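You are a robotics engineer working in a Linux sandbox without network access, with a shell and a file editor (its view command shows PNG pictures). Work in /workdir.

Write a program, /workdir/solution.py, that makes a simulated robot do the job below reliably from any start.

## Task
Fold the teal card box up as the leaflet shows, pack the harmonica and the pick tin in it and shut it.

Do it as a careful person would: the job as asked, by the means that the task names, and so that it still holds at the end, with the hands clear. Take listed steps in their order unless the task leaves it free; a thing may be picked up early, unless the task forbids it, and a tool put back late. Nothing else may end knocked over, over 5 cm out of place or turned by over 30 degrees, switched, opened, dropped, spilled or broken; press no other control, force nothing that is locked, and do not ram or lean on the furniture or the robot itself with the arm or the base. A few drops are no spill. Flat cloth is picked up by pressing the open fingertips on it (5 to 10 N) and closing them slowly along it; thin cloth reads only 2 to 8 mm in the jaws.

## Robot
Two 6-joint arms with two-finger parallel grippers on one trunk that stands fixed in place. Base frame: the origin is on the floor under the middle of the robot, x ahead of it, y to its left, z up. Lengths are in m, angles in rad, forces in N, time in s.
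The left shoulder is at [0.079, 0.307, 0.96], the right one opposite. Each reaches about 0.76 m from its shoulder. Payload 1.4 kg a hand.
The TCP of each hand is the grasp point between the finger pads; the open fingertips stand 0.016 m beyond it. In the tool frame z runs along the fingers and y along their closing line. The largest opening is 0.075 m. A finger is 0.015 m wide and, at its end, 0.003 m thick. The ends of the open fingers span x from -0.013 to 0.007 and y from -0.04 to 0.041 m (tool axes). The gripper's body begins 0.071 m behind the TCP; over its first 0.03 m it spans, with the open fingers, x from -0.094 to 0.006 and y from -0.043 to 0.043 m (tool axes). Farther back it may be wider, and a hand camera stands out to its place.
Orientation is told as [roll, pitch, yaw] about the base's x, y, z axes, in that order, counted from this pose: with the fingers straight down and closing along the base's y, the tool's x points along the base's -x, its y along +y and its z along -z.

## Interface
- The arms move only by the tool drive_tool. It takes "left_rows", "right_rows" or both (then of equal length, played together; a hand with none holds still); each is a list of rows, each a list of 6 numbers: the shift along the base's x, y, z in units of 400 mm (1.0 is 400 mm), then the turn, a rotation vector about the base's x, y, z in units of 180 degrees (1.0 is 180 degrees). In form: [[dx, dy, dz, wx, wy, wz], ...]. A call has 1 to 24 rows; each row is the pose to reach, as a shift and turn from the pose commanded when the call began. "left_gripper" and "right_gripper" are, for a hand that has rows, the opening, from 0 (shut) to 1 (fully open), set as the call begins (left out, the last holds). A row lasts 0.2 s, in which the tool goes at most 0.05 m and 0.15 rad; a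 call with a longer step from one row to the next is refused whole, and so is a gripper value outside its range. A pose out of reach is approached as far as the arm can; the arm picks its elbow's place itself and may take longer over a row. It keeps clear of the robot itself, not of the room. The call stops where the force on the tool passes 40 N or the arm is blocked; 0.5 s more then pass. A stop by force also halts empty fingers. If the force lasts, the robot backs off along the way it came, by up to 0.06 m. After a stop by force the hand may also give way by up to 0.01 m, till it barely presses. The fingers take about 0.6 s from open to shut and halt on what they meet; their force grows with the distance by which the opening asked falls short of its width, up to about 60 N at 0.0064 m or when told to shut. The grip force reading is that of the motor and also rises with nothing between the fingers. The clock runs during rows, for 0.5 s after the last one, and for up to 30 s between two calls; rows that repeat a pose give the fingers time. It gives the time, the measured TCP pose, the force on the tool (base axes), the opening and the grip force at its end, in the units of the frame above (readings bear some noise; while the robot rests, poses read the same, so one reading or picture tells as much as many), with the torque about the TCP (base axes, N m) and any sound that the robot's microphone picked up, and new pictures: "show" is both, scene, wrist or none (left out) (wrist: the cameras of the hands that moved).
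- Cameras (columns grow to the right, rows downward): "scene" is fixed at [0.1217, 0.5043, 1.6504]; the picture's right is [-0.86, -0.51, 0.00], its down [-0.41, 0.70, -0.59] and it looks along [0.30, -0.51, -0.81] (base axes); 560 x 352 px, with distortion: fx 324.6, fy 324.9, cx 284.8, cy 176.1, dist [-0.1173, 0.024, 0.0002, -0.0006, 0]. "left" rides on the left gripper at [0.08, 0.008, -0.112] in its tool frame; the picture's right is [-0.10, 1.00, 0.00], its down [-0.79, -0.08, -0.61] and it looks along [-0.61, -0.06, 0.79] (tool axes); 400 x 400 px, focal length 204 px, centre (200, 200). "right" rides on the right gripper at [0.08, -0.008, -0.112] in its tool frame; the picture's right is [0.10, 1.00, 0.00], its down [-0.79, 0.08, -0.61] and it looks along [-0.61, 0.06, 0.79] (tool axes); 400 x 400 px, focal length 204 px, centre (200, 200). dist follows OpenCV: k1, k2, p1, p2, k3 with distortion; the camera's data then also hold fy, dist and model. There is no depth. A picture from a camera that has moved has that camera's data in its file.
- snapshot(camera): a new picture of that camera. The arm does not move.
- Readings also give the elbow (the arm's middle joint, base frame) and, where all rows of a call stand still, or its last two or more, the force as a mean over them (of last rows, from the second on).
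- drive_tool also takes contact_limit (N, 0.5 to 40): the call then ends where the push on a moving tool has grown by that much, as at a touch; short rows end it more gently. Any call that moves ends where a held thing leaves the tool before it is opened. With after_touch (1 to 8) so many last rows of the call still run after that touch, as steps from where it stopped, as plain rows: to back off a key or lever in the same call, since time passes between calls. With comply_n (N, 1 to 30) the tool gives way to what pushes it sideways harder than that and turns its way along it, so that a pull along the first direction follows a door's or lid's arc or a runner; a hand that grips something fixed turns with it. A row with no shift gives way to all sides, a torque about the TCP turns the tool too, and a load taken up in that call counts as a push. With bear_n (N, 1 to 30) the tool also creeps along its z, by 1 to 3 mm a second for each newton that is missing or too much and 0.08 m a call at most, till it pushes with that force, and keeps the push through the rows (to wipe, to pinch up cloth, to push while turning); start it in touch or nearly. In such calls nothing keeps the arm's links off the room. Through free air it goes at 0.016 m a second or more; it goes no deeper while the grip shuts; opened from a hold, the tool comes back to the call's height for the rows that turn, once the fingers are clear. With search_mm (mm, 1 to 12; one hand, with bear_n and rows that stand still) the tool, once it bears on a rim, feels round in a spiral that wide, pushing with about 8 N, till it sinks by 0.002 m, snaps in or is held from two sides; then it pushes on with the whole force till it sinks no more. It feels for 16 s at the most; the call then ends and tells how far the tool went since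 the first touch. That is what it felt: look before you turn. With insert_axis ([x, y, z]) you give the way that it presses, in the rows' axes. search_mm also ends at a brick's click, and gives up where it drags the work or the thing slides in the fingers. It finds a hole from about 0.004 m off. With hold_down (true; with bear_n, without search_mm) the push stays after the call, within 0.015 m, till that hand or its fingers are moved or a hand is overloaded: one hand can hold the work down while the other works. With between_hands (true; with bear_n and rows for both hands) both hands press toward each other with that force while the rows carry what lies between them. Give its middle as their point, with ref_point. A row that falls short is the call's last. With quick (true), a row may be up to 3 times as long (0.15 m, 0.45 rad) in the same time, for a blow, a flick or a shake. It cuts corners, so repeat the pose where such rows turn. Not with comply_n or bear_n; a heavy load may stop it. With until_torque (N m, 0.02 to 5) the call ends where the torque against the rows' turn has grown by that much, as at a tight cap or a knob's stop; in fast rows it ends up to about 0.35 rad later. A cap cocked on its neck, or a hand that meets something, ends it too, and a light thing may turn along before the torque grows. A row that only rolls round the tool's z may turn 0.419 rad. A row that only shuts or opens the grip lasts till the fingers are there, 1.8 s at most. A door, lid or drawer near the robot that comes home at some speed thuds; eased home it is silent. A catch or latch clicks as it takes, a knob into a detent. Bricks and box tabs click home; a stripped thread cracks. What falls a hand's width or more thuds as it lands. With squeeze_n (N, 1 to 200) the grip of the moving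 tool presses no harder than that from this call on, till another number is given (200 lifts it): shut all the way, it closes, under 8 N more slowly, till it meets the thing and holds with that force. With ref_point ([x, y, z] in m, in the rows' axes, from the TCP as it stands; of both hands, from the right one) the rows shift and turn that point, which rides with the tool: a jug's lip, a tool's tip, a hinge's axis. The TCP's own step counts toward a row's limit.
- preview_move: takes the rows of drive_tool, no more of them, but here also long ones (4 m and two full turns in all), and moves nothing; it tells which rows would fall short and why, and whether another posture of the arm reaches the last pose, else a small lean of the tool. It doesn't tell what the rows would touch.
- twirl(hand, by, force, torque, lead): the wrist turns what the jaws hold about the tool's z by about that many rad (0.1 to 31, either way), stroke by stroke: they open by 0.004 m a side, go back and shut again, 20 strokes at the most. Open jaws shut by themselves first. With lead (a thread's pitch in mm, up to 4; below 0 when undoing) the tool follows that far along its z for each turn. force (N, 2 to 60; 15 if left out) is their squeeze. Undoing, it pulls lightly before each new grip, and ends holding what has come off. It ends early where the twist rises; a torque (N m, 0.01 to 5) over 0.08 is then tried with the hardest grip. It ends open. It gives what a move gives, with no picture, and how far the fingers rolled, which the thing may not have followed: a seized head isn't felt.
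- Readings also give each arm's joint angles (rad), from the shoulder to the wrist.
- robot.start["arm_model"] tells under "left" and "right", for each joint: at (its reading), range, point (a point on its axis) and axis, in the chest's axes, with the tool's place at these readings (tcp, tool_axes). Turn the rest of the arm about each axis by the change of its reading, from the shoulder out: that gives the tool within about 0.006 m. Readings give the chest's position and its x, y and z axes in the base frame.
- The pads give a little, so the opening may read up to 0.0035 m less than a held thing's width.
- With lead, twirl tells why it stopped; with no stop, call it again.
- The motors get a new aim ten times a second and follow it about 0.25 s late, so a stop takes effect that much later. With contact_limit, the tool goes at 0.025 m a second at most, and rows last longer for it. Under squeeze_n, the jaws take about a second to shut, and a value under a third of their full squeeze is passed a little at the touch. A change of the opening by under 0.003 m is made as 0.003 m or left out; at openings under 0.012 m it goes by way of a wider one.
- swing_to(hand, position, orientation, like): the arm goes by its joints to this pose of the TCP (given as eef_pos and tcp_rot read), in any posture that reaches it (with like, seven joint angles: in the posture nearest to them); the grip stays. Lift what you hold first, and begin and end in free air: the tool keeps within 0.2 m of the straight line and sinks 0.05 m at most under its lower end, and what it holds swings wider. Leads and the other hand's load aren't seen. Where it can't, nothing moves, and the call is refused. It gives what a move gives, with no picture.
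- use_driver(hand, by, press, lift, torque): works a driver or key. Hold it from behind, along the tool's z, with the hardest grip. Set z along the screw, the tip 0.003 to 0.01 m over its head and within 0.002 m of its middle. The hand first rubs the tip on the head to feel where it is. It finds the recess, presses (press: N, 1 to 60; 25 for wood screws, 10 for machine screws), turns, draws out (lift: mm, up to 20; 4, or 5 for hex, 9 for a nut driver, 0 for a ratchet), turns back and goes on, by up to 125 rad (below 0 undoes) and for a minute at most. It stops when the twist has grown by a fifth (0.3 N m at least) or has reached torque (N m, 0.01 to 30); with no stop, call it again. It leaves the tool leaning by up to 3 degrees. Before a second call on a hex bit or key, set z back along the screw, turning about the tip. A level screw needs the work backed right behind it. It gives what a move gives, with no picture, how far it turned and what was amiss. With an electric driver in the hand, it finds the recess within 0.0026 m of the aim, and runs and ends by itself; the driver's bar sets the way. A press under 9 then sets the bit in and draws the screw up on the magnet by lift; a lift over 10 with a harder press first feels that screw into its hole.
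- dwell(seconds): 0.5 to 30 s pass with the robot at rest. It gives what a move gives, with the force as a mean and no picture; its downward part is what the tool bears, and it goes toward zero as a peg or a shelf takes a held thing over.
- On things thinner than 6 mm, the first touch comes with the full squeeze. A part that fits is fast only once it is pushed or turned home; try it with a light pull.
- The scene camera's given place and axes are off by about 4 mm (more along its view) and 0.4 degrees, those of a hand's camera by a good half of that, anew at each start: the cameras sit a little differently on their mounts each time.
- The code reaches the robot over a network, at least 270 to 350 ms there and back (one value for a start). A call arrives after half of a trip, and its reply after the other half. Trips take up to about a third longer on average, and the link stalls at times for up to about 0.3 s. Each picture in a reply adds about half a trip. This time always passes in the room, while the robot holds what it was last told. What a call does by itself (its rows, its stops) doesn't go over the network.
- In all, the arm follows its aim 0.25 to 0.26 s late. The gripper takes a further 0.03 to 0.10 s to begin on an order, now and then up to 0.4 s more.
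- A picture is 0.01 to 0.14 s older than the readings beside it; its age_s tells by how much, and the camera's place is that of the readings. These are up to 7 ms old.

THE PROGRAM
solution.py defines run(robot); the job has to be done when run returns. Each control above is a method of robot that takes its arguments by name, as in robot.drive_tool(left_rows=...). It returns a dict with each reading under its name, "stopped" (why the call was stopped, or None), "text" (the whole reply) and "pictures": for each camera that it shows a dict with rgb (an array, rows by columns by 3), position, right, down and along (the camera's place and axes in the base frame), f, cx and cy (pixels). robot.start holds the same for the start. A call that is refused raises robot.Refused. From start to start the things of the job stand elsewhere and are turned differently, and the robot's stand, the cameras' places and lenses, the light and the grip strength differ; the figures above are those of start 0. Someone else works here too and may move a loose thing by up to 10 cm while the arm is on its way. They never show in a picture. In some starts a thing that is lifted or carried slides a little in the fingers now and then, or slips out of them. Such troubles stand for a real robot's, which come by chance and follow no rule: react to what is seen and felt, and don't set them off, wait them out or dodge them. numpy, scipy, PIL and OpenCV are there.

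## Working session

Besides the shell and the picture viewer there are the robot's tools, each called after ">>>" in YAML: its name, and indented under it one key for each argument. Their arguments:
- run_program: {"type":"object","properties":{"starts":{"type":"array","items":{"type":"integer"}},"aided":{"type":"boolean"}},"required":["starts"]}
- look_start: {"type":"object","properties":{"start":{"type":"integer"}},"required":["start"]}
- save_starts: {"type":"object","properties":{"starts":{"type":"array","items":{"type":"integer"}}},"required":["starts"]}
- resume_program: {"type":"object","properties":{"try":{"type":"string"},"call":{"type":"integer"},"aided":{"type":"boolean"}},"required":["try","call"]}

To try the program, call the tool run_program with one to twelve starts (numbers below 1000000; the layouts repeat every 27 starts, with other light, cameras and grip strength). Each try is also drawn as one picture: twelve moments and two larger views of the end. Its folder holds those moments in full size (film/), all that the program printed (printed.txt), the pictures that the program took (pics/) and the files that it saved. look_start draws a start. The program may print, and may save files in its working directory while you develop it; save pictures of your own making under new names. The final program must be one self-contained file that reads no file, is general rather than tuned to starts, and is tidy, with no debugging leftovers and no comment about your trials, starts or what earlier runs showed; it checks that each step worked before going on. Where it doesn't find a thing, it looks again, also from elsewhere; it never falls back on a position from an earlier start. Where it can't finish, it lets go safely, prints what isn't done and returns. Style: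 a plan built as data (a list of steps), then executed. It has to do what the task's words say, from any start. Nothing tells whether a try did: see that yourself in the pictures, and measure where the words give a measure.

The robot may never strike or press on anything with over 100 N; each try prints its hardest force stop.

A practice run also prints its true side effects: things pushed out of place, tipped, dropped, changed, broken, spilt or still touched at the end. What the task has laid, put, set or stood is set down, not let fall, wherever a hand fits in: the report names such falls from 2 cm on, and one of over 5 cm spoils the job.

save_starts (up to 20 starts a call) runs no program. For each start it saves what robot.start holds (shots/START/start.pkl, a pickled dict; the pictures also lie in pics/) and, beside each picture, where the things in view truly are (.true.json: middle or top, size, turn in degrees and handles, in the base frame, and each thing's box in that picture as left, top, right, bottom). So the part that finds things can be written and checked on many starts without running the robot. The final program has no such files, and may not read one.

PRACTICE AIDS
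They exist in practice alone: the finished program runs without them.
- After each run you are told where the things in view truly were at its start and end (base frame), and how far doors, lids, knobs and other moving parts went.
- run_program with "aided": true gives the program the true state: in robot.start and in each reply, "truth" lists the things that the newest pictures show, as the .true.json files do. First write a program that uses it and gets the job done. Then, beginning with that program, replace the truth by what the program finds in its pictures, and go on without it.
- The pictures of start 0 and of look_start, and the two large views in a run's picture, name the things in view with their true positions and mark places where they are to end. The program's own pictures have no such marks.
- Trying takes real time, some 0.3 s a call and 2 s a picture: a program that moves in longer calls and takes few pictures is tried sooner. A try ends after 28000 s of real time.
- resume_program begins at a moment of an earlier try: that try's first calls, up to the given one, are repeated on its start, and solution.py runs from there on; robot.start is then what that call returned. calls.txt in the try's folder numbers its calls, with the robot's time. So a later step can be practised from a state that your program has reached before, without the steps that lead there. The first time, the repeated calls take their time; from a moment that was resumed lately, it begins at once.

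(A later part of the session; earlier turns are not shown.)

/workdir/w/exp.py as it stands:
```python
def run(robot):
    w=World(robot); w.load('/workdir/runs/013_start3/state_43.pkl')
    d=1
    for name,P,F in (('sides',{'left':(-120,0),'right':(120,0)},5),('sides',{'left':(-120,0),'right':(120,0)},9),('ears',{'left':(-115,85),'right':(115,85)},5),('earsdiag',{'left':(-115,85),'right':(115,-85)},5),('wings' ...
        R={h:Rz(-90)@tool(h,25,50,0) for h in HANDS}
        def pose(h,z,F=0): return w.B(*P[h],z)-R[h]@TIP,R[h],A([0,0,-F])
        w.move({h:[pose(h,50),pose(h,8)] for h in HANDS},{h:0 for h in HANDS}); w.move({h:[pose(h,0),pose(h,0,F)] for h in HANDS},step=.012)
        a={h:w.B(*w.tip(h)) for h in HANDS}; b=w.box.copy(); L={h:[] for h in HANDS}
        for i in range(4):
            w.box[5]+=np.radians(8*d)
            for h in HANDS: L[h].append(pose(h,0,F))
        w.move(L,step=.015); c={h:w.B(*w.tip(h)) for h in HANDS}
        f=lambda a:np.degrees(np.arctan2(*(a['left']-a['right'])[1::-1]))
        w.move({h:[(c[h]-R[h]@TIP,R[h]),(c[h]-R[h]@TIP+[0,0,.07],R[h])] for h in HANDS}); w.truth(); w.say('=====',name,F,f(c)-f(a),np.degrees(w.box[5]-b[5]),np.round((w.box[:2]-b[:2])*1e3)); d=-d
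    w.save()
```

```bash
cd /workdir; ls; ls v; wc -l v/p*.py v/dev.py; cat v/mk; cat v/L; cat v/exp.py
```

```text
__pycache__
pics
runs
shots
solution.py
start0
v
w
L
dev.py
exp.py
m.png
mk
off.py
p1_arms.py
p2_card.py
p3_sight.py
p4_job.py
p5_steps.py
p6_plan.py
pm.py
t1.py
t2.py
t3.py
t4.py
t5.py
t6.py
  301 v/p1_arms.py
   94 v/p2_card.py
  298 v/p3_sight.py
  192 v/p4_job.py
  539 v/p5_steps.py
   85 v/p6_plan.py
   11 v/pm.py
  135 v/dev.py
 1655 total
#!/bin/bash
cd /workdir; cat v/p[1-6]_*.py v/dev.py > solution.py; [ -f v/exp.py ] && cat v/exp.py >> solution.py; echo "CFG.update($1)" >> solution.py; python3 -m py_compile solution.py
#!/bin/bash
# L run [grep-pattern] : log of a run
for d in /workdir/runs/$1*; do echo "##### $d"; grep -E "${2:-.}" $d/log.txt | cut -c1-${3:-190}; done
def exp(job):
    job.lose_track(); job.aim={h:job.true_pose(h) for h in HANDS}; job.squeeze=10; STEP[0]='x'; N[0]=180
    job.view('right'); job.view('left')
    job.grip({'right':0.6}); job.view('left')
    job.go('right',*job.risen('right',0.04)); job.view('left')
    job.go('right',*job.risen('right',0.09)); job.view('left')
```

```bash
cd /workdir; cat v/p1_arms.py v/p2_card.py
```

```text
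"""Folds the teal card box as its leaflet shows, packs the harmonica and the pick tin, and shuts it.

The box frame has its origin on the table under the middle of the box's base, X toward its right
side and Y toward its lid. The steps give their ways in that frame, in mm, degrees and N. All else
is in the robot's base frame, in m and rad.
"""
import re
from collections import namedtuple
from contextlib import suppress
from functools import partial

import cv2
import numpy as np
from scipy.ndimage import map_coordinates
from scipy.optimize import least_squares
from scipy.spatial.transform import Rotation

TABLE = 0.75
HANDS = ('left', 'right')
SIDE = {'left': -1, 'right': 1}
OTHER = {'left': 'right', 'right': 'left'}


class Hitch(Exception):
    """A step could not be carried through."""


# ---------------------------------------------------------------- geometry

def vec(values):
    return np.array(values, float)


def norm(v):
    return np.linalg.norm(v, axis=-1)


def unit(v):
    v = vec(v)
    return v / (norm(v)[..., None] + 1e-12)


def cos_sin(degrees):
    return np.cos(np.radians(degrees)), np.sin(np.radians(degrees))


def wrap(angle, period=360):
    return (angle + period / 2) % period - period / 2


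def turn(rotation_vector):
    return cv2.Rodrigues(vec(rotation_vector))[0]


def turn_of(rot):
    return Rotation.from_matrix(rot).as_rotvec()


def rot_x(degrees):
    return turn([np.radians(degrees), 0, 0])


def rot_y(degrees):
    return turn([0, np.radians(degrees), 0])


def rot_z(degrees):
    return turn([0, 0, np.radians(degrees)])


def leaning(toward, degrees):
    """The turn that tips the vertical toward a level direction."""
    return turn(unit([-toward[1], toward[0], 0]) * np.radians(degrees))


# ---------------------------------------------------------------- arms

JOINTS = [0, 1, 3, 4, 5, 6]
STIFFNESS = vec([80, 75, 75, 10.5, 10.3, 10.3])  # N m per rad
EASY_POSTURE = vec([0, 0.3, 1.6, 1.2, 1.57, 0])
LEAST_ELBOW_BEND = 0.72
MAX_OPENING = 0.075
DOWN = np.diag([-1.0, 1, -1])
TIP = vec([-0.002, 0, 0.016])
NO_FORCE = np.zeros(3)

# `spot`, a point in the tool's axes, is to be at `point` and to push with `force`.
Pose = namedtuple('Pose', 'point rot force spot', defaults=(NO_FORCE, TIP))


def fingertip(opening):
    """The tip of one finger at an opening from 0 to 1, whose sign picks the finger."""
    return TIP + [0, opening * MAX_OPENING / 2, 0]


def about(pose, spot):
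    """The same pose, told by another spot of the tool."""
    return pose._replace(point=pose.point + pose.rot @ (spot - pose.spot), spot=spot)


def between(a, b, share):
    a = about(a, b.spot)
    rot = turn(turn_of(b.rot @ a.rot.T) * share) @ a.rot
    return Pose(a.point + (b.point - a.point) * share, rot, a.force + (b.force - a.force) * share, b.spot)


def rows_needed(a, b, step, turn_step):
    push = norm(b.force - a.force)
    shift = max(norm(about(a, spot).point - about(b, spot).point) for spot in (b.spot, np.zeros(3)))
    angle = norm(turn_of(b.rot @ a.rot.T))
    return max(1, int(np.ceil(max((shift + push * 0.004) / step, (angle + push * 0.02) / turn_step))))


def read_pose(reading, hand):
    rot = Rotation.from_euler('xyz', reading[hand + '_tcp_rot']).as_matrix() @ DOWN
    return Pose(vec(reading[hand + '_eef_pos']), rot, spot=np.zeros(3))


def read_joints(reading, hand):
    return vec(reading[hand + '_joint angles'])[JOINTS]


class Arm:
    """One arm's kinematics, and what calibration has found out about it."""

    def __init__(self, model, chest):
        self.at = vec(model['at'])[JOINTS]
        self.low, self.high = (vec(model['range'])[JOINTS] + [0.03, -0.03]).T
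        self.low[2] = LEAST_ELBOW_BEND
        self.pivots = vec(model['point'])[JOINTS] + chest
        self.axes = unit(model['axis'])[JOINTS]
        self.tcp = vec(model['tcp']) + chest
        self.tool = Rotation.from_matrix(vec(model['tool_axes']).T).as_matrix()
        self.offset = np.zeros(6)  # true joint angles less their readings
        self.mount = np.zeros(3)  # the hand camera's true place less the given one

    def forward(self, joints, spot=np.zeros(3)):
        """The place of a spot of the tool, the tool's axes, and their Jacobian."""
        rot, shift, axes, pivots = np.eye(3), np.zeros(3), [], []
        for axis, pivot, angle in zip(self.axes, self.pivots, joints - self.at):
            axes.append(rot @ axis)
            pivots.append(rot @ pivot + shift)
            local = turn(axis * angle)
            rot, shift = rot @ local, shift + rot @ (pivot - local @ pivot)
        point = rot @ (self.tcp + self.tool @ spot) + shift
        return point, rot @ self.tool, np.r_[np.cross(axes, point - vec(pivots)).T, vec(axes).T]

    def solve(self, pose, joints=EASY_POSTURE):
        """Joint readings for a true pose, and by how much they miss it. The turn gives way first."""
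        weight = vec([1, 1, 1, 0.04, 0.04, 0.04])
        for _ in range(80):
            point, rot, jacobian = self.forward(joints + self.offset, pose.spot)
            error = np.r_[pose.point - point, turn_of(pose.rot @ rot.T)] * weight
            jacobian *= weight[:, None]
            for _ in range(3):
                step = np.linalg.solve(jacobian.T @ jacobian + 1e-5 * np.eye(6), jacobian.T @ error)
                blocked = ((joints <= self.low) & (step < 0)) | ((joints >= self.high) & (step > 0))
                if not blocked.any():
                    break
                jacobian[:, blocked] = 0
            if abs(step).max() < 2e-4:
                break
            joints = np.clip(joints + step * min(1, 0.25 / abs(step).max()), self.low, self.high)
        return joints, norm(error)

    def commands(self, poses, joints):
        """The TCP poses to command for true poses: they lead the soft joints by the force wanted."""
        result = []
        for pose in poses:
            joints, _ = self.solve(pose, np.clip(joints, self.low, self.high))
            lead = self.forward(joints, pose.spot)[2][:3].T @ pose.force / STIFFNESS
            point, rot, _ = self.forward(np.clip(joints + lead, self.low, self.high))
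            result.append(Pose(point, rot, spot=np.zeros(3)))
        return result

    def correction(self, joints, offset):
        """The turn and shift from where the hand is read to where it is."""
        (point, rot, _), (true_point, true_rot, _) = self.forward(joints), self.forward(joints + offset)
        change = true_rot @ rot.T
        return change, true_point - change @ point


class Hands:
    """Moves both hands along ways given by true poses."""

    def __init__(self, robot):
        self.robot, self.reading = robot, robot.start
        chest = vec(robot.start['chest position'])
        self.arm = {hand: Arm(robot.start['arm_model'][hand], chest) for hand in HANDS}
        self.command = {hand: read_pose(self.reading, hand) for hand in HANDS}
        self.aim = dict(self.command)
        self.adrift = set(HANDS)  # hands whose commanded pose is not known exactly
        self.clicks, self.squeeze = 0, 200

    def call(self, control, **arguments):
        self.reading = {**self.reading, **getattr(self.robot, control)(**arguments)}
        self.clicks += sum(line.count('click') for line in self.reading['text'].split('\n') if 'heard' in line)
        return self.reading

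    def width(self, hand):
        return self.reading[hand + '_width']

    def true_pose(self, hand, spot=TIP):
        arm, pose = self.arm[hand], read_pose(self.reading, hand)
        change, shift = arm.correction(read_joints(self.reading, hand), arm.offset)
        return about(pose._replace(point=change @ pose.point + shift, rot=change @ pose.rot), spot)

    def swing(self, hand, pose):
        """Goes to a pose through free air; tells whether the robot would."""
        command, = self.arm[hand].commands([pose], EASY_POSTURE)
        angles = Rotation.from_matrix(command.rot @ DOWN).as_euler('xyz')
        try:
            self.call('swing_to', hand=hand, position=command.point.tolist(), orientation=angles.tolist())
        except self.robot.Refused:
            return False
        self.command[hand], self.aim[hand] = command, pose
        self.adrift.discard(hand)
        if self.reading['stopped']:
            self.lose_track()
        return not self.reading['stopped']

    def lose_track(self, hands=HANDS):
        self.command.update({hand: read_pose(self.reading, hand) for hand in hands})

    def move(self, ways, grips=None, step=0.03, hold=0, carrying=False, squeeze=200):
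        """Takes each hand straight from pose to pose of its way, the hands keeping pace."""
        rows = {hand: [] for hand in ways}
        for index in range(max(map(len, ways.values()))):
            goals = {hand: way[min(index, len(way) - 1)] for hand, way in ways.items()}
            count = max(rows_needed(self.aim[hand], goal, step, 0.135) for hand, goal in goals.items())
            for hand, goal in goals.items():
                rows[hand] += [between(self.aim[hand], goal, (k + 1) / count) for k in range(count)]
            self.aim.update(goals)
        rows = {hand: poses + poses[-1:] * hold for hand, poses in rows.items()}
        options = {hand + '_gripper': float(opening) for hand, opening in (grips or {}).items()}
        if squeeze != self.squeeze and grips:
            options['squeeze_n'] = self.squeeze = squeeze
        rest = self.drive(rows, options)
        if rest and not carrying:
            rest = self.drive({hand: rows.get(hand, [self.aim[hand]] * rest)[-rest:] for hand in HANDS}, options)
        if rest:
            self.aim = {hand: self.true_pose(hand) for hand in HANDS}
            raise Hitch(self.reading['stopped'] or 'a hand could not get there')

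    def drive(self, rows, options):
        """Sends rows of true poses; returns how many of them a stop has left undone."""
        commands = {hand: self.arm[hand].commands(poses, read_joints(self.reading, hand))
                    for hand, poses in rows.items()}
        total = len(next(iter(rows.values())))
        queue, last = [], dict(self.command)
        for index in range(total):
            count = max(rows_needed(last[hand], commands[hand][index], 0.049, 0.148) for hand in rows)
            for k in range(count):
                queue.append((index, {hand: between(last[hand], commands[hand][index], (k + 1) / count)
                                      for hand in rows}))
            last = queue[-1][1]
        for first in range(0, len(queue), 23):
            batch = queue[first:first + 23]
            arguments = dict(options)
            for hand in rows:
                start = self.command[hand]
                arguments[hand + '_rows'] = [
                    np.r_[(row[hand].point - start.point) / 0.4, turn_of(row[hand].rot @ start.rot.T) / np.pi].tolist()
                    for _, row in batch]
            reply = self.call('drive_tool', **arguments)
            self.command.update(batch[-1][1])
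            short = 'hand out of reach' in reply['text']
            if reply['stopped'] or short:
                self.lose_track(HANDS if reply['stopped'] else rows)
                self.adrift.update(rows if short else ())
                row = re.search(r'(?:stopped in|the arm can:) row (\d+)', reply['text'])
                return total - batch[min(int(row[1]), len(batch)) - 1 if row else 0][0]
        return 0

    def grip(self, grips, hold=3):
        self.move({hand: [self.aim[hand]] for hand in grips}, grips, hold=hold)

    def steer(self, directions, most=10, beyond=np.inf):
        """Pushes harder or softer along directions until the hands are level with their aims."""
        for _ in range(4):
            ways = {}
            for hand, direction in directions.items():
                aim = self.aim[hand]
                short = (aim.point - self.true_pose(hand, aim.spot).point) @ direction
                if not -beyond < short < 0.0012:
                    along = direction @ self.arm[hand].forward(read_joints(self.reading, hand), aim.spot)[2][:3]
                    force = aim.force + direction * 0.9 * short / (along @ (along / STIFFNESS))
                    ways[hand] = [aim._replace(force=force * min(1, most / norm(force)))]
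            if not ways:
                break
            self.move(ways, hold=1)

    def settle(self, *hands):
        """Lets the next move start from where the fingertips have got to."""
        for hand in hands:
            self.aim[hand] = about(self.aim[hand], TIP)._replace(point=self.true_pose(hand).point)

    def risen(self, hand, height=0.08):
        """The way that eases a hand's push and takes it straight up."""
        pose = about(self.aim[hand], TIP)._replace(force=NO_FORCE)
        return [pose, pose._replace(point=np.r_[pose.point[:2], max(pose.point[2], TABLE + height)])]


# ---------------------------------------------------------------- the card box

THICKNESS = 0.0016
Panel = namedtuple('Panel', 'parent crease axis outline')


def mirrored(outline):
    return [(-x, y) for x, y in outline[::-1]]


def across(half):
    return half + mirrored(half)


SIDE_WALL = [(86.5, -53.3), (134, -53.3), (134, 53.3), (86.5, 53.3)]
FRONT_EAR = [(89, -53.3), (89, -111.6), (122.3, -111.6), (132.2, -92), (132.2, -53.3)]
BACK_EAR = [(89, 53.3), (131.8, 53.3), (131.8, 87.4), (122.1, 106.5), (89, 106.5)]
WING = [(82, 108), (90, 110), (99.5, 117.9), (109.4, 130.7), (120.8, 151.8), (120.8, 184.2), (82, 200.2)]
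PANELS = {
    'base': Panel(None, (0, 0), (1, 0), across([(86.5, -56.5), (86.5, 56.7)])),
    'right side': Panel('base', (86.5, 0), (0, -1), SIDE_WALL),
    'left side': Panel('base', (-86.5, 0), (0, 1), mirrored(SIDE_WALL)),
    'right front ear': Panel('right side', (110, -53.3), (-1, 0), FRONT_EAR),
    'left front ear': Panel('left side', (-110, -53.3), (-1, 0), mirrored(FRONT_EAR)),
    'right back ear': Panel('right side', (110, 53.3), (1, 0), BACK_EAR),
    'left back ear': Panel('left side', (-110, 53.3), (1, 0), mirrored(BACK_EAR)),
    'front wall': Panel('base', (0, -56.5), (-1, 0), across([(87, -103.8), (87, -56.5)])),
    'wall top': Panel('front wall', (0, -103.8), (-1, 0), across([(84.5, -110.5), (84.5, -103.8)])),
    'inner wall': Panel('wall top', (0, -110.5), (-1, 0), across([(81.5, -155.5), (84.4, -110.5)])),
    'back wall': Panel('base', (0, 56.7), (1, 0), across([(87, 56.7), (87, 103.6)])),
    'lid': Panel('back wall', (0, 103.6), (1, 0), across([(83, 103.6), (83, 206.8)])),
    'lid flap': Panel('lid', (0, 206.8), (1, 0), across([(77.3, 206.8), (65.6, 245.2)])),
    'right lid wing': Panel('lid', (82, 155), (0, -1), WING),
    'left lid wing': Panel('lid', (-82, 155), (0, 1), mirrored(WING)),
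}
NAMES = list(PANELS)
BLANK_MIDDLE = vec([0, 0.044, 0])

# The box's state is a vector: x, y, yaw, and then the angle of each panel's crease.
SLOT = {name: 2 + index for index, name in enumerate(NAMES) if index}


def flat_blank(x, y, yaw):
    return np.r_[x, y, yaw, np.zeros(len(SLOT))]


def panel_frames(state):
    """The turn and shift of each panel from its place in the flat blank."""
    rots, shifts = [turn([0, 0, state[2]])], [vec([state[0], state[1], TABLE + THICKNESS / 2])]
    for name in NAMES[1:]:
        panel = PANELS[name]
        parent, crease = NAMES.index(panel.parent), vec([*panel.crease, 0]) / 1000
        local = turn(vec([*panel.axis, 0]) * state[SLOT[name]])
        rots.append(rots[parent] @ local)
        shifts.append(shifts[parent] + rots[parent] @ (crease - local @ crease))
    return vec(rots), vec(shifts)


def placed(frames, points, owners):
    return np.einsum('nij,nj->ni', frames[0][owners], points) + frames[1][owners]


def sample_edges():
    """Points along all panels' outlines, their outward normals, their panels, and the panels' bounds."""
    points, normals, owners, bounds = [], [], [], []
    for index, name in enumerate(NAMES):
        outline, lines = vec(PANELS[name].outline) / 1000, []
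        for a, b in zip(outline, np.roll(outline, -1, 0)):
            normal = unit([b[1] - a[1], a[0] - b[0]])
            lines.append([*normal, normal @ a])
            for x, y in np.linspace(a, b, max(1, int(norm(b - a) / 0.004)) + 2)[1:-1]:
                if name == 'inner wall' and normal[1] < -0.99:
                    y = -0.1574 if 0.032 < abs(x) < 0.064 else -0.1544  # the two tabs
                points.append([x, y, 0])
                normals.append([*normal, 0])
                owners.append(index)
        bounds.append(vec(lines))
    return vec(points), vec(normals), np.array(owners), bounds


EDGE, EDGE_NORMAL, EDGE_OWNER, BOUNDS = sample_edges()


def cast(frames, origin, rays):
    """The distance along each ray to each panel, infinite where it misses."""
    distances = np.full((len(rays), len(NAMES)), np.inf)
    for index, (rot, shift, bounds) in enumerate(zip(*frames, BOUNDS)):
        start, local = (origin - shift) @ rot, rays @ rot
        length = -start[2] / np.where(abs(local[:, 2]) < 1e-9, 1e-9, local[:, 2])
        inside = ((start[:2] + local[:, :2] * length[:, None]) @ bounds[:, :2].T < bounds[:, 2] + 3e-4).all(1)
        distances[inside & (length > 0), index] = length[inside & (length > 0)]
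    return distances
```

```bash
cd /workdir; cat v/p3_sight.py v/p4_job.py
```

```text
# ---------------------------------------------------------------- pictures

def cuboid(xs, ys, zs):
    return vec([(x, y, z) for x in xs for y in ys for z in zs]) / 1000


def hand_hulls(width):
    """Convex pieces that cover a gripper, in its tool axes."""
    half = width * 500
    hulls = [cuboid((-90, 6), (-41, 41), (-71, -100)), cuboid((-75, -12), (-31, 31), (-105, -250))]
    for sign in (1, -1):
        cuts = [cuboid((back, 6), (sign * half, sign * (half + thick)), (z,))
                for back, thick, z in ((-10, 3, 16), (-24, 9, -15), (-45, 21, -48), (-85, 23, -71))]
        hulls += [np.r_[a, b] for a, b in zip(cuts, cuts[1:])]
        hulls.append(cuboid((-85, 6), (0, sign * (half + 23)), (-71, -80)))
    return hulls


CAMERA_HULLS = [cuboid((68, 92), (-20, 20), (-124, -100)),
                np.r_[cuboid((70, 78), (-12, 12), (-118, -110)), cuboid((-14, -12), (-5, 5), (-140, -130))]]
Camera = namedtuple('Camera', 'place axes')


def sample(image, pixels):
    return map_coordinates(image, [pixels[..., 1] - 0.5, pixels[..., 0] - 0.5], order=1, cval=np.nan)


class View:
    """A picture, where it was taken from, and which of its pixels the robot hides."""

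    def __init__(self, name, picture, reading):
        self.name, self.picture, self.reading = name, picture, reading
        axes = np.c_[picture['right'], picture['down'], picture['along']]
        self.given = self.camera = Camera(vec(picture['position']), Rotation.from_matrix(axes).as_matrix())
        self.rgb = rgb = picture['rgb'].astype('f4')
        teal = (rgb[..., 1:].mean(-1) - rgb[..., 0]) / (rgb.mean(-1) + 20)
        self.teal = cv2.GaussianBlur(teal, (0, 0), 0.6)
        self.light = cv2.GaussianBlur(np.log(rgb[..., 1:].mean(-1) + 8), (0, 0), 0.6)
        self.hidden = np.maximum(*[self.arm_mask(hand) for hand in HANDS]).astype('f4')

    def arm_mask(self, hand):
        pose, own = read_pose(self.reading, hand), hand == self.name
        hulls = hand_hulls(self.reading[hand + '_width']) + ([] if own else CAMERA_HULLS)
        hulls = [hull @ pose.rot.T + pose.point for hull in hulls]
        if not own:
            joints = [pose.point + pose.rot @ [-0.044, 0, -0.24], vec(self.reading[hand + '_elbow']),
                      vec([0.07, -0.3 * SIDE[hand], 0.93])]
            link = cuboid(*[(-45, 45)] * 3)
            hulls += [np.r_[a + link, b + link] for a, b in zip(joints, joints[1:])]
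        mask = np.zeros(self.teal.shape, 'u1')
        for hull in hulls:
            depth = (hull - self.given.place) @ self.given.axes[:, 2] - 0.01
            front, behind = hull[depth >= 0], hull[depth < 0]
            share = depth[depth >= 0, None] / (depth[depth >= 0, None] - depth[depth < 0])
            cut = front[:, None] + (behind - front[:, None]) * share[..., None]
            if len(front):
                pixels = np.clip(self.project(np.r_[front, cut.reshape(-1, 3)], self.given), -8000, 8000)
                cv2.fillConvexPoly(mask, cv2.convexHull(np.round(pixels).astype(np.int32)), 1)
        margin = 9 if own else 5 if self.name == 'scene' else 19
        return cv2.dilate(mask, np.ones((margin, margin), 'u1'))

    def project(self, points, camera=None):
        camera, picture = camera or self.camera, self.picture
        local = (points - camera.place) @ camera.axes
        plane = local[..., :2] / np.maximum(local[..., 2:], 1e-3)
        if 'dist' in picture:
            k1, k2, _, _, k3 = picture['dist']
            square = np.minimum((plane ** 2).sum(-1, keepdims=True), 2)
            plane = plane * (1 + k1 * square + k2 * square ** 2 + k3 * square ** 3)
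        return plane * [picture['f'], picture.get('fy', picture['f'])] + [picture['cx'], picture['cy']]

    def at(self, image, pixels):
        """An image's values at pixels; NaN outside it and where the robot is in the way."""
        return np.where(sample(self.hidden, pixels) == 0, sample(image, pixels), np.nan)

    def nudged(self, change):
        """The camera shifted by change[:3] and turned by change[3:], a hand's about its fingertips."""
        place, axes = self.camera
        centre, rot = place + axes[:, 2] * self.lever(), turn(change[3:])
        return Camera(centre + rot @ (place - centre) + change[:3], rot @ axes)

    def lever(self):
        return 0 if self.name == 'scene' else 0.14


# ---------------------------------------------------------------- finding the box

TEAL = 0.2
Edges = namedtuple('Edges', 'points owners pixels normals against_card')


def search(views, state, span, turns):
    """The state with the box shifted and turned to where the views show the most of it as teal."""
    grid, rim = 0.005, 56
    inner = (EDGE - 0.004 * EDGE_NORMAL)[::3]
    points = placed(panel_frames(np.r_[0, 0, 0, state[3:]]), inner, EDGE_OWNER[::3])
    levels = np.round((points[:, 2] - TABLE) / 0.008).astype(int)
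    reach = int(span / grid)
    cells = np.mgrid[-reach - rim:reach + rim + 1, -reach - rim:reach + rim + 1].transpose(1, 2, 0)
    maps = {}
    for level in set(levels):
        plane = np.dstack([state[:2] + cells * grid, np.full(cells.shape[:2], TABLE + level * 0.008)])
        maps[level] = sum(np.nan_to_num(np.clip((view.at(view.teal, view.project(plane)) - TEAL) * 12, -1.5, 1))
                          for view in views).astype('f4')
    best, size = (-np.inf, state), 2 * reach + 1
    for yaw in state[2] + np.radians(turns):
        corners = np.round(points @ turn([0, 0, yaw])[:2].T / grid).astype(int) + rim
        score = sum(maps[level][i:i + size, j:j + size] for level, (i, j) in zip(levels, corners))
        if score.max() > best[0]:
            shift = (vec(np.unravel_index(score.argmax(), score.shape)) - reach) * grid
            best = score.max(), np.r_[state[:2] + shift, yaw, state[3:]]
    return best[1]


def visible_edges(state, view, camera):
    """The edge samples that should show in a view."""
    frames = rots, _ = panel_frames(state)
    outward, face = np.einsum('nij,nj->ni', rots[EDGE_OWNER], EDGE_NORMAL), rots[EDGE_OWNER, :, 2]
    sight = placed(frames, EDGE, EDGE_OWNER) - camera.place
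    distance, rays = norm(sight), unit(sight)
    facing = (rays * face).sum(1)
    local = EDGE - np.outer(np.sign(facing), [0, 0, THICKNESS / 2])
    points, tangent = placed(frames, local, EDGE_OWNER), np.cross(face, outward)
    pixels = view.project(points, camera)
    normals = unit((view.project(points + tangent / 1000, camera) - pixels)[:, ::-1] * [1, -1])
    normals *= np.sign(((view.project(points + outward / 1000, camera) - pixels) * normals).sum(1))[:, None]
    inside = (pixels > 3).all(1) & (pixels < vec(view.teal.shape[::-1]) - 3).all(1)
    k = np.flatnonzero(inside & (sample(view.hidden, pixels) == 0) & (abs(facing) > 0.12))
    aside = unit(np.cross(tangent[k], rays[k]))
    aside *= np.sign((aside * outward[k]).sum(1))[:, None] / view.picture['f']
    within, near, far = [cast(frames, camera.place, rays[k] + aside * pixel) for pixel in (-1, 1.5, 3)]
    beyond = np.minimum(near, far)
    within[np.arange(len(k)), EDGE_OWNER[k]] = beyond[np.arange(len(k)), EDGE_OWNER[k]] = np.inf
    gap = beyond.min(1) - distance[k]
    flush = (abs((rots[beyond.argmin(1), :, 2] * face[k]).sum(1)) > 0.93) & (gap < 0.012)
    keep = (within.min(1) > distance[k] - 0.0015) & ~flush & (gap > -0.012)
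    k = k[keep]
    return Edges(local[k], EDGE_OWNER[k], pixels[k], normals[k], np.isfinite(gap[keep]))


def match(view, edges, reach):
    """How far along its normal each edge sample finds an edge in the picture, and how clearly."""
    steps = np.arange(-reach - 1, reach + 1.01, 0.25)
    pixels = edges.pixels[:, None] + edges.normals[:, None] * steps[:, None]
    teal, light = view.at(view.teal, pixels), sample(view.light, pixels)
    border = (teal[:, :-8] - teal[:, 8:]) / 0.3 * (teal[:, :-8] > 0.15)
    shade = abs(light[:, :-8] - light[:, 8:]) / 0.25 * (np.minimum(teal[:, :-8], teal[:, 8:]) > TEAL)
    strength = np.nan_to_num(np.where(edges.against_card[:, None], np.fmax(border, shade), border))
    steps = steps[4:-4]
    best = (strength * np.exp(-0.5 * (steps / (1.2 * reach)) ** 2)).argmax(1)
    weight = np.clip((strength[np.arange(len(best)), best] - 0.3) / 0.4, 0, 1) * (best > 0) * (best < len(steps) - 1)
    return steps[best], weight


Fit = namedtuple('Fit', 'state cameras information seen found doubtful')


def fit(views, state, spread, camera_spread, reaches):
    """Fits the box's state and the views' cameras to the edges in the pictures.

    The spreads tell how far each may be off. The result counts the edge samples that should show
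    and those that were found in place, and names the panels whose edges were mostly missed.
    """
    size = len(state)
    prior = np.r_[state, np.zeros(6 * len(views))]
    stiffness = np.r_[spread, np.tile(np.repeat(camera_spread, 3), len(views))] ** -2.0
    guess = prior.copy()
    for reach in reaches:
        parts = []
        nearby = [panel_frames(guess[:size] + change) for change in np.r_[np.zeros((1, size)), np.eye(size) * 1e-5]]
        for index, view in enumerate(views):
            first = size + 6 * index
            change = guess[first:first + 6]
            camera = view.nudged(change)
            edges = visible_edges(guess[:size], view, camera)
            offsets, weights = match(view, edges, reach)
            points = [placed(frames, edges.points, edges.owners) for frames in nearby]
            moved = ([view.project(p, camera) for p in points[1:]]
                     + [view.project(points[0], view.nudged(change + e)) for e in np.eye(6) * 1e-5])
            jacobian = np.zeros((len(offsets), len(guess)))
            jacobian[:, np.r_[:size, first:first + 6]] = ((vec(moved) - edges.pixels) * edges.normals).sum(2).T / 1e-5
            parts.append((offsets, weights * np.where(edges.against_card, 0.5, 1), jacobian, edges.owners))
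        offsets, weights, jacobian, owners = [np.concatenate(part) for part in zip(*parts)]
        step = np.zeros(len(guess))
        for scale in np.geomspace(reach, max(0.6, reach / 5), 7):
            robust = weights / (1 + ((offsets - jacobian @ step) / scale) ** 2) / max(1.5, scale) ** 2
            information = jacobian.T @ (jacobian * robust[:, None]) + np.diag(stiffness)
            step = np.linalg.solve(information, jacobian.T @ (robust * offsets) - (guess - prior) * stiffness)
        guess = guess + step
    in_place = (weights > 0) & (abs(offsets - jacobian @ step) < 1.5)
    cameras = [view.nudged(change) for view, change in zip(views, guess[size:].reshape(-1, 6))]
    seen, found = [np.bincount(chosen, minlength=len(NAMES)) for chosen in (owners, owners[in_place])]
    doubtful = [name for index, name in enumerate(NAMES) if index and 3 * found[index] < 2 * seen[index] - 10]
    return Fit(guess[:size], cameras, information, seen.sum(), found.sum(), doubtful)


def fit_camera(view, state, rough):
    """Fits one view's camera to the flat blank; if that is only roughly known, finds it in the view first."""
    if rough:
        state = search([view], state, 0.04, range(-9, 10, 3))
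    return fit([view], state, np.full(len(state), 1e-6), (0.012, 0.06), (12, 8, 5, 3, 2)[not rough:])


def misplaced_pixels(view, camera, state):
    """The number of pixels that are teal outside the box's silhouette, or not teal inside it."""
    silhouette = np.zeros(view.teal.shape, 'u1')
    for rot, shift, panel in zip(*panel_frames(state), PANELS.values()):
        corners = view.project(vec(panel.outline) / 1000 @ rot[:, :2].T + shift, camera)
        cv2.fillConvexPoly(silhouette, np.clip(corners, -8000, 8000).astype(np.int32), 1)
    differs = (silhouette != (view.teal > TEAL)) & (view.hidden == 0)
    return cv2.erode(differs.astype('u1'), np.ones((3, 3), 'u1')).sum()


def refolded(state, angles):
    state = state.copy()
    for panel, angle in angles.items():
        state[SLOT[panel]] = np.radians(angle)
    return state


def recognise(views, before, outcomes, span, turns):
    """The best fit of the box after a step, whose outcomes are sets of angles, the likeliest first."""
    def judged(state, loose):
        spread = np.r_[0.01, 0.01, 0.05, [0.1 if name in loose else 0.04 for name in SLOT]]
        result = fit(views, state, spread, (0.0016, 0.006), (10, 7, 5, 3, 2))
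        wrong = sum(misplaced_pixels(view, camera, result.state) for view, camera in zip(views, result.cameras))
        return 3 * result.found - 2 * result.seen - wrong / 20, result

    tried = [judged(search(views, refolded(before, angles), span, turns), angles) for angles in [*outcomes, {}]]
    merit, best = max([(tried[0][0] + 20, tried[0][1]), *tried], key=lambda pair: pair[0])
    for _ in range(4):
        merit, best = judged(best.state, best.doubtful)
        rivals = [judged(refolded(best.state, {panel: angle}), [panel])
                  for panel in best.doubtful[:3] for angle in range(-35, 110, 20)]
        rivals = [rival for rival in rivals if rival[0] > merit + 20]
        if not rivals:
            break
        merit, best = max(rivals, key=lambda pair: pair[0])
    return best


# ---------------------------------------------------------------- finding the harmonica and the pick tin

def brass(rgb):
    return np.minimum(rgb[..., 1], 1.2 * rgb[..., 0]) - rgb[..., 2] - np.maximum(0, rgb[..., 0] - 1.5 * rgb[..., 1])


def red(rgb):
    return rgb[..., 0] - rgb[..., 1:].max(-1)


# rim: the height of its outline; in_box: X and Y of its place, and the heading of the hand that lays it there
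Kind = namedtuple('Kind', 'hand length width rim tint least_score in_box')
KINDS = {'harmonica': Kind('left', 0.1, 0.027, 0.014, brass, 0.42, (-23, 13, -155)),
         'pick tin': Kind('right', 0.05, 0.05, 0.017, red, 0.6, (45, -6, -40))}
Thing = namedtuple('Thing', 'xy heading')


def outline_of(kind):
    """Points around a thing that lies along x, and their outward normals."""
    if kind.length == kind.width:
        normals = vec(cos_sin(np.arange(0, 360, 12))).T
        return normals * kind.width / 2, normals
    points = ([(x * kind.length, kind.width / 2) for x in np.linspace(-0.45, 0.45, 10)]
              + [(kind.length / 2, y * kind.width) for y in np.linspace(-0.35, 0.35, 6)])
    normals = [(0, 1)] * 10 + [(1, 0)] * 6
    return np.r_[points, -vec(points)], np.r_[normals, -vec(normals)]


def scan_for(view, kind, centre, span, grid, headings):
    """The place near a centre where a thing's outline shows best, and how well it does."""
    reach, rim = int(span / grid), int(0.065 / grid)
    cells = np.mgrid[-reach - rim:reach + rim + 1, -reach - rim:reach + rim + 1].transpose(1, 2, 0)
    pixels = view.project(np.dstack([centre + cells * grid, np.full(cells.shape[:2], TABLE + kind.rim)]))
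    rgb = np.dstack([view.at(channel, pixels) for channel in view.rgb.transpose(2, 0, 1)]).astype('f4')
    rgb = cv2.GaussianBlur(rgb, (0, 0), 0.001 / grid)
    light = rgb.mean(-1) + 20
    maps = np.stack([np.log(light) / 0.3, np.clip(kind.tint(rgb) / light / 0.35, 0, 2)])
    best, size = (-np.inf, None), 2 * reach + 1
    for heading in headings:
        points, normals = [part @ rot_z(heading)[:2, :2].T for part in outline_of(kind)]
        score = np.zeros((size, size), 'f4')
        for corners in np.round((points[:, None] + normals[:, None] * [[-0.002], [0.003], [0.008]]) / grid).astype(int):
            inner, outer, beyond = [maps[:, i:i + size, j:j + size] for i, j in corners + rim]
            edge = 0.4 * np.minimum(abs(inner[0] - outer[0]), 1) + np.clip(inner[1] - outer[1], -1, 1)
            score += np.nan_to_num(edge - 0.3 * np.minimum(abs(outer - beyond).sum(0), 1)) / len(points)
        if score.max() > best[0]:
            shift = (vec(np.unravel_index(score.argmax(), score.shape)) - reach) * grid
            best = score.max(), Thing(centre + shift, heading)
    return best


def spot_thing(view, kind, centre, span):
    is_long = kind.length > kind.width
    _, rough = scan_for(view, kind, centre, span, 0.002, range(0, 180, 5) if is_long else [0])
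    return scan_for(view, kind, rough.xy, 0.005, 0.0005, rough.heading + np.arange(-4, 5) if is_long else [0])


# ---------------------------------------------------------------- what the robot knows

def level_tool(heading):
    """Fingers straight down, the hand's camera standing out toward a heading."""
    c, s = cos_sin(heading)
    return vec([[c, s, 0], [s, -c, 0], [0, 0, -1]])


def tool(hand, lean=0, to=0, roll=0):
    """A hand's orientation in the box frame.

    Its camera stands toward the bearing `roll` and its wrist leans toward the bearing `to`.
    Bearing 0 is the box's front, and 90 the hand's own side.
    """
    return leaning(rot_z(to * SIDE[hand]) @ [0, -1, 0], lean) @ level_tool(roll * SIDE[hand] - 90)


def on_table(xy, height=0):
    return vec([xy[0], xy[1], TABLE + height])


FACING = rot_z(-90)  # the box frame's axes when the box's front faces the robot
SURVEY = {hand: Pose(on_table((0.41, -0.2 * SIDE[hand]), 0.22), FACING @ tool(hand, 5, 0, 10)) for hand in HANDS}
ASIDE = {hand: Pose(on_table((0.32, -0.34 * SIDE[hand]), 0.18), DOWN) for hand in HANDS}
LOOKOUTS = [(0.41, 0.24, 10), (0.49, 0.22, 0), (0.4, 0.3, 50), (0.36, 0.15, -20), (0.4, 0.06, 0)]  # x, y, roll
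# lean, to, roll, and the fingertips' place: ahead of the box, to the hand's side of it, above it
CALIBRATION = [(15, 40, 0, -40, 20, 95), (25, 70, 60, 0, 50, 75), (25, 60, 110, 0, 50, 65),
               (30, 90, 30, -40, 60, 105), (8, 40, 60, -40, 70, 65), (20, 20, -50, -50, 10, 75)]


class Job(Hands):
    """The hands, together with what the cameras have shown of the box and the things."""

    def __init__(self, robot):
        super().__init__(robot)
        self.box = None
        self.things = {}
        self.bends = {}  # how far each side was last bent over
        self.scene_change = np.zeros(6)

    def angle(self, panel):
        return np.degrees(self.box[SLOT[panel]])

    def axes(self):
        return turn([0, 0, self.box[2]])

    def at(self, x, y, z, rot, force=NO_FORCE, spot=TIP):
        """The pose that is given in the box frame."""
        axes = self.axes()
        return Pose(on_table(self.box) + axes @ [x, y, z] / 1000, axes @ rot, axes @ force, spot)

    def in_box(self, point):
        return (point - on_table(self.box)) @ self.axes() * 1000

    def tip(self, hand, spot=TIP):
        return self.in_box(self.true_pose(hand, spot).point)

    def go(self, hand, *way, grip=None, **options):
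        self.move({hand: way}, None if grip is None else {hand: grip}, **options)

    def corrected(self, view, offset, mount):
        """A hand camera's true pose, by its arm's joint offsets and its place on the mount."""
        change, shift = self.arm[view.name].correction(read_joints(view.reading, view.name), offset)
        place = view.given.place + read_pose(view.reading, view.name).rot @ mount
        return Camera(change @ place + shift, change @ view.given.axes)

    def correct(self, view):
        if view.name == 'scene':
            view.camera = Camera(view.given.place + self.scene_change[:3], turn(self.scene_change[3:]) @ view.given.axes)
        else:
            view.camera = self.corrected(view, self.arm[view.name].offset, self.arm[view.name].mount)
        return view

    def view(self, camera):
        return self.correct(View(camera, self.call('snapshot', camera=camera)['pictures'][camera], self.reading))

    def survey(self):
        """Pictures of the whole table, from both hands and from the fixed camera."""
        for hand in HANDS:
            self.swing(hand, SURVEY[hand])
        self.grip(dict.fromkeys(HANDS, 0), hold=1)
        return [self.view(camera) for camera in (*HANDS, 'scene')]

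    def calibration_views(self):
        views, centre = [], np.clip(self.box[:2], (0.41, -0.05), (0.45, 0.05))
        for hand in HANDS:
            self.swing(OTHER[hand], ASIDE[OTHER[hand]])
            for lean, to, roll, ahead, aside, above in CALIBRATION:
                point = on_table(centre + vec([ahead, -aside * SIDE[hand]]) / 1000, above / 1000)
                if self.swing(hand, Pose(point, FACING @ tool(hand, lean, to, roll))):
                    views.append(self.view(hand))
        self.swing('right', ASIDE['right'])
        return views + [self.view('scene')]

    def calibrate(self, views):
        """Finds the arms' joint offsets and the flat blank's place together; tells the views that fit."""
        for rough in (True, False):
            sightings = []
            for view in map(self.correct, views):
                result = fit_camera(view, self.box, rough)
                if result.found > max(60, 0.7 * result.seen):
                    slack = np.repeat((1e-4, 1e-4) if view.name == 'scene' else (0.0016, 0.005), 3)
                    covariance = np.linalg.inv(result.information[-6:, -6:] * 4) + np.diag(slack ** 2)
                    weight = np.linalg.cholesky(np.linalg.inv(covariance)).T
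                    sightings.append((view, result.state, result.cameras[0], weight))
            start = self.box[:3].copy()
            spread = np.r_[0.05, 0.05, 0.1, ([0.025] * 6 + [0.0025] * 3) * 2, [0.003] * 3, [0.005] * 3]

            def adopt(unknowns):
                self.box[:3] = start + unknowns[:3]
                for hand, part in zip(HANDS, unknowns[3:21].reshape(2, 9)):
                    self.arm[hand].offset, self.arm[hand].mount = part[:6], part[6:]
                self.scene_change = unknowns[21:]

            def error(view, state, seen, weight):
                change, camera = turn([0, 0, self.box[2] - state[2]]), self.correct(view).camera
                place, axes = change @ (seen.place - on_table(state)) + on_table(self.box), change @ seen.axes
                shift = camera.place - place + (camera.axes[:, 2] - axes[:, 2]) * view.lever()
                return weight @ np.r_[shift, turn_of(camera.axes @ axes.T)]

            def misfit(unknowns):
                adopt(unknowns)
                return np.concatenate([unknowns / spread, *[error(*sighting) for sighting in sightings]])

            adopt(least_squares(misfit, np.zeros(len(spread)), x_scale=0.01, loss='soft_l1', f_scale=2).x)
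        self.aim = {hand: self.true_pose(hand) for hand in HANDS}
        return [sighting[0].name for sighting in sightings if norm(error(*sighting)) < 8]

    def step_aside(self, hand):
        self.go(hand, self.risen(hand, 0.13)[1], ASIDE[hand], step=0.045)

    def stand_back(self, ahead):
        """Takes both hands to where their cameras see the box from either side."""
        centre = np.clip(self.box[:2], (0.36, -0.1), (0.45, 0.1))
        poses = {hand: Pose(on_table(centre + (ahead, -0.09 * SIDE[hand]), 0.18), FACING @ tool(hand, 25, 80, 70))
                 for hand in HANDS}
        with suppress(Hitch):
            self.move({hand: [self.risen(hand, 0.11)[1], poses[hand]] for hand in HANDS}, dict.fromkeys(HANDS, 0),
                      step=0.045, hold=1)
        for hand in sorted(self.adrift):
            self.swing(hand, poses[hand])

    def look(self, outcomes=()):
        """Finds the box again and sees which of some outcomes, each a set of angles, has come about."""
        for ahead, span, turns in ((0.03, 0.05, range(-12, 13, 3)), (0.0, 0.2, range(-60, 61, 4)),
                                   (0.06, 0.25, range(-180, 180, 4))):
            self.stand_back(ahead)
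            views = [self.view(camera) for camera in HANDS]
            if self.track(views, outcomes, span, turns) > 0.75:
                return
        raise Hitch('the box cannot be made out')

    def track(self, views, outcomes, span, turns):
        result = recognise(views, self.box, outcomes, span, turns)
        share = result.found / max(result.seen, 100)
        if share > 0.75:
            self.box = result.state
        return share

    def spot(self, name, hand, centre, span):
        score, thing = spot_thing(self.view(hand), KINDS[name], centre, span)
        if score > KINDS[name].least_score:
            self.things[name] = thing
        return score > KINDS[name].least_score

    def find(self, name, near=None):
        """Looks for a thing: from where its hand is, if it should lie near, and then from elsewhere."""
        own = KINDS[name].hand
        if near is not None and self.spot(name, own, near.xy, 0.12):
            return
        for hand in (own, OTHER[own]):
            self.step_aside(OTHER[hand])
            self.go(hand, self.risen(hand, 0.18)[1], grip=0)
            for x, y, roll in LOOKOUTS:
                point = on_table((x, -y * SIDE[hand]), 0.2)
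                if (self.swing(hand, Pose(point, FACING @ tool(hand, 10, 20, roll)))
                        and self.spot(name, hand, vec([0.45, -0.2 * SIDE[hand]]), 0.28)):
                    return
        self.things.pop(name, None)
        raise Hitch(f'the {name} is not to be seen')

    def let_go(self):
        """Eases off, opens the fingers and takes both hands up."""
        for attempt in (partial(self.move, {hand: self.risen(hand)[:1] for hand in HANDS}),
                        partial(self.grip, {hand: min(1, self.width(hand) / MAX_OPENING + 0.35) for hand in HANDS}),
                        partial(self.move, {hand: self.risen(hand, 0.13) for hand in HANDS})):
            try:
                attempt()
            except (Hitch, self.robot.Refused):
                self.adrift.update(HANDS)
```

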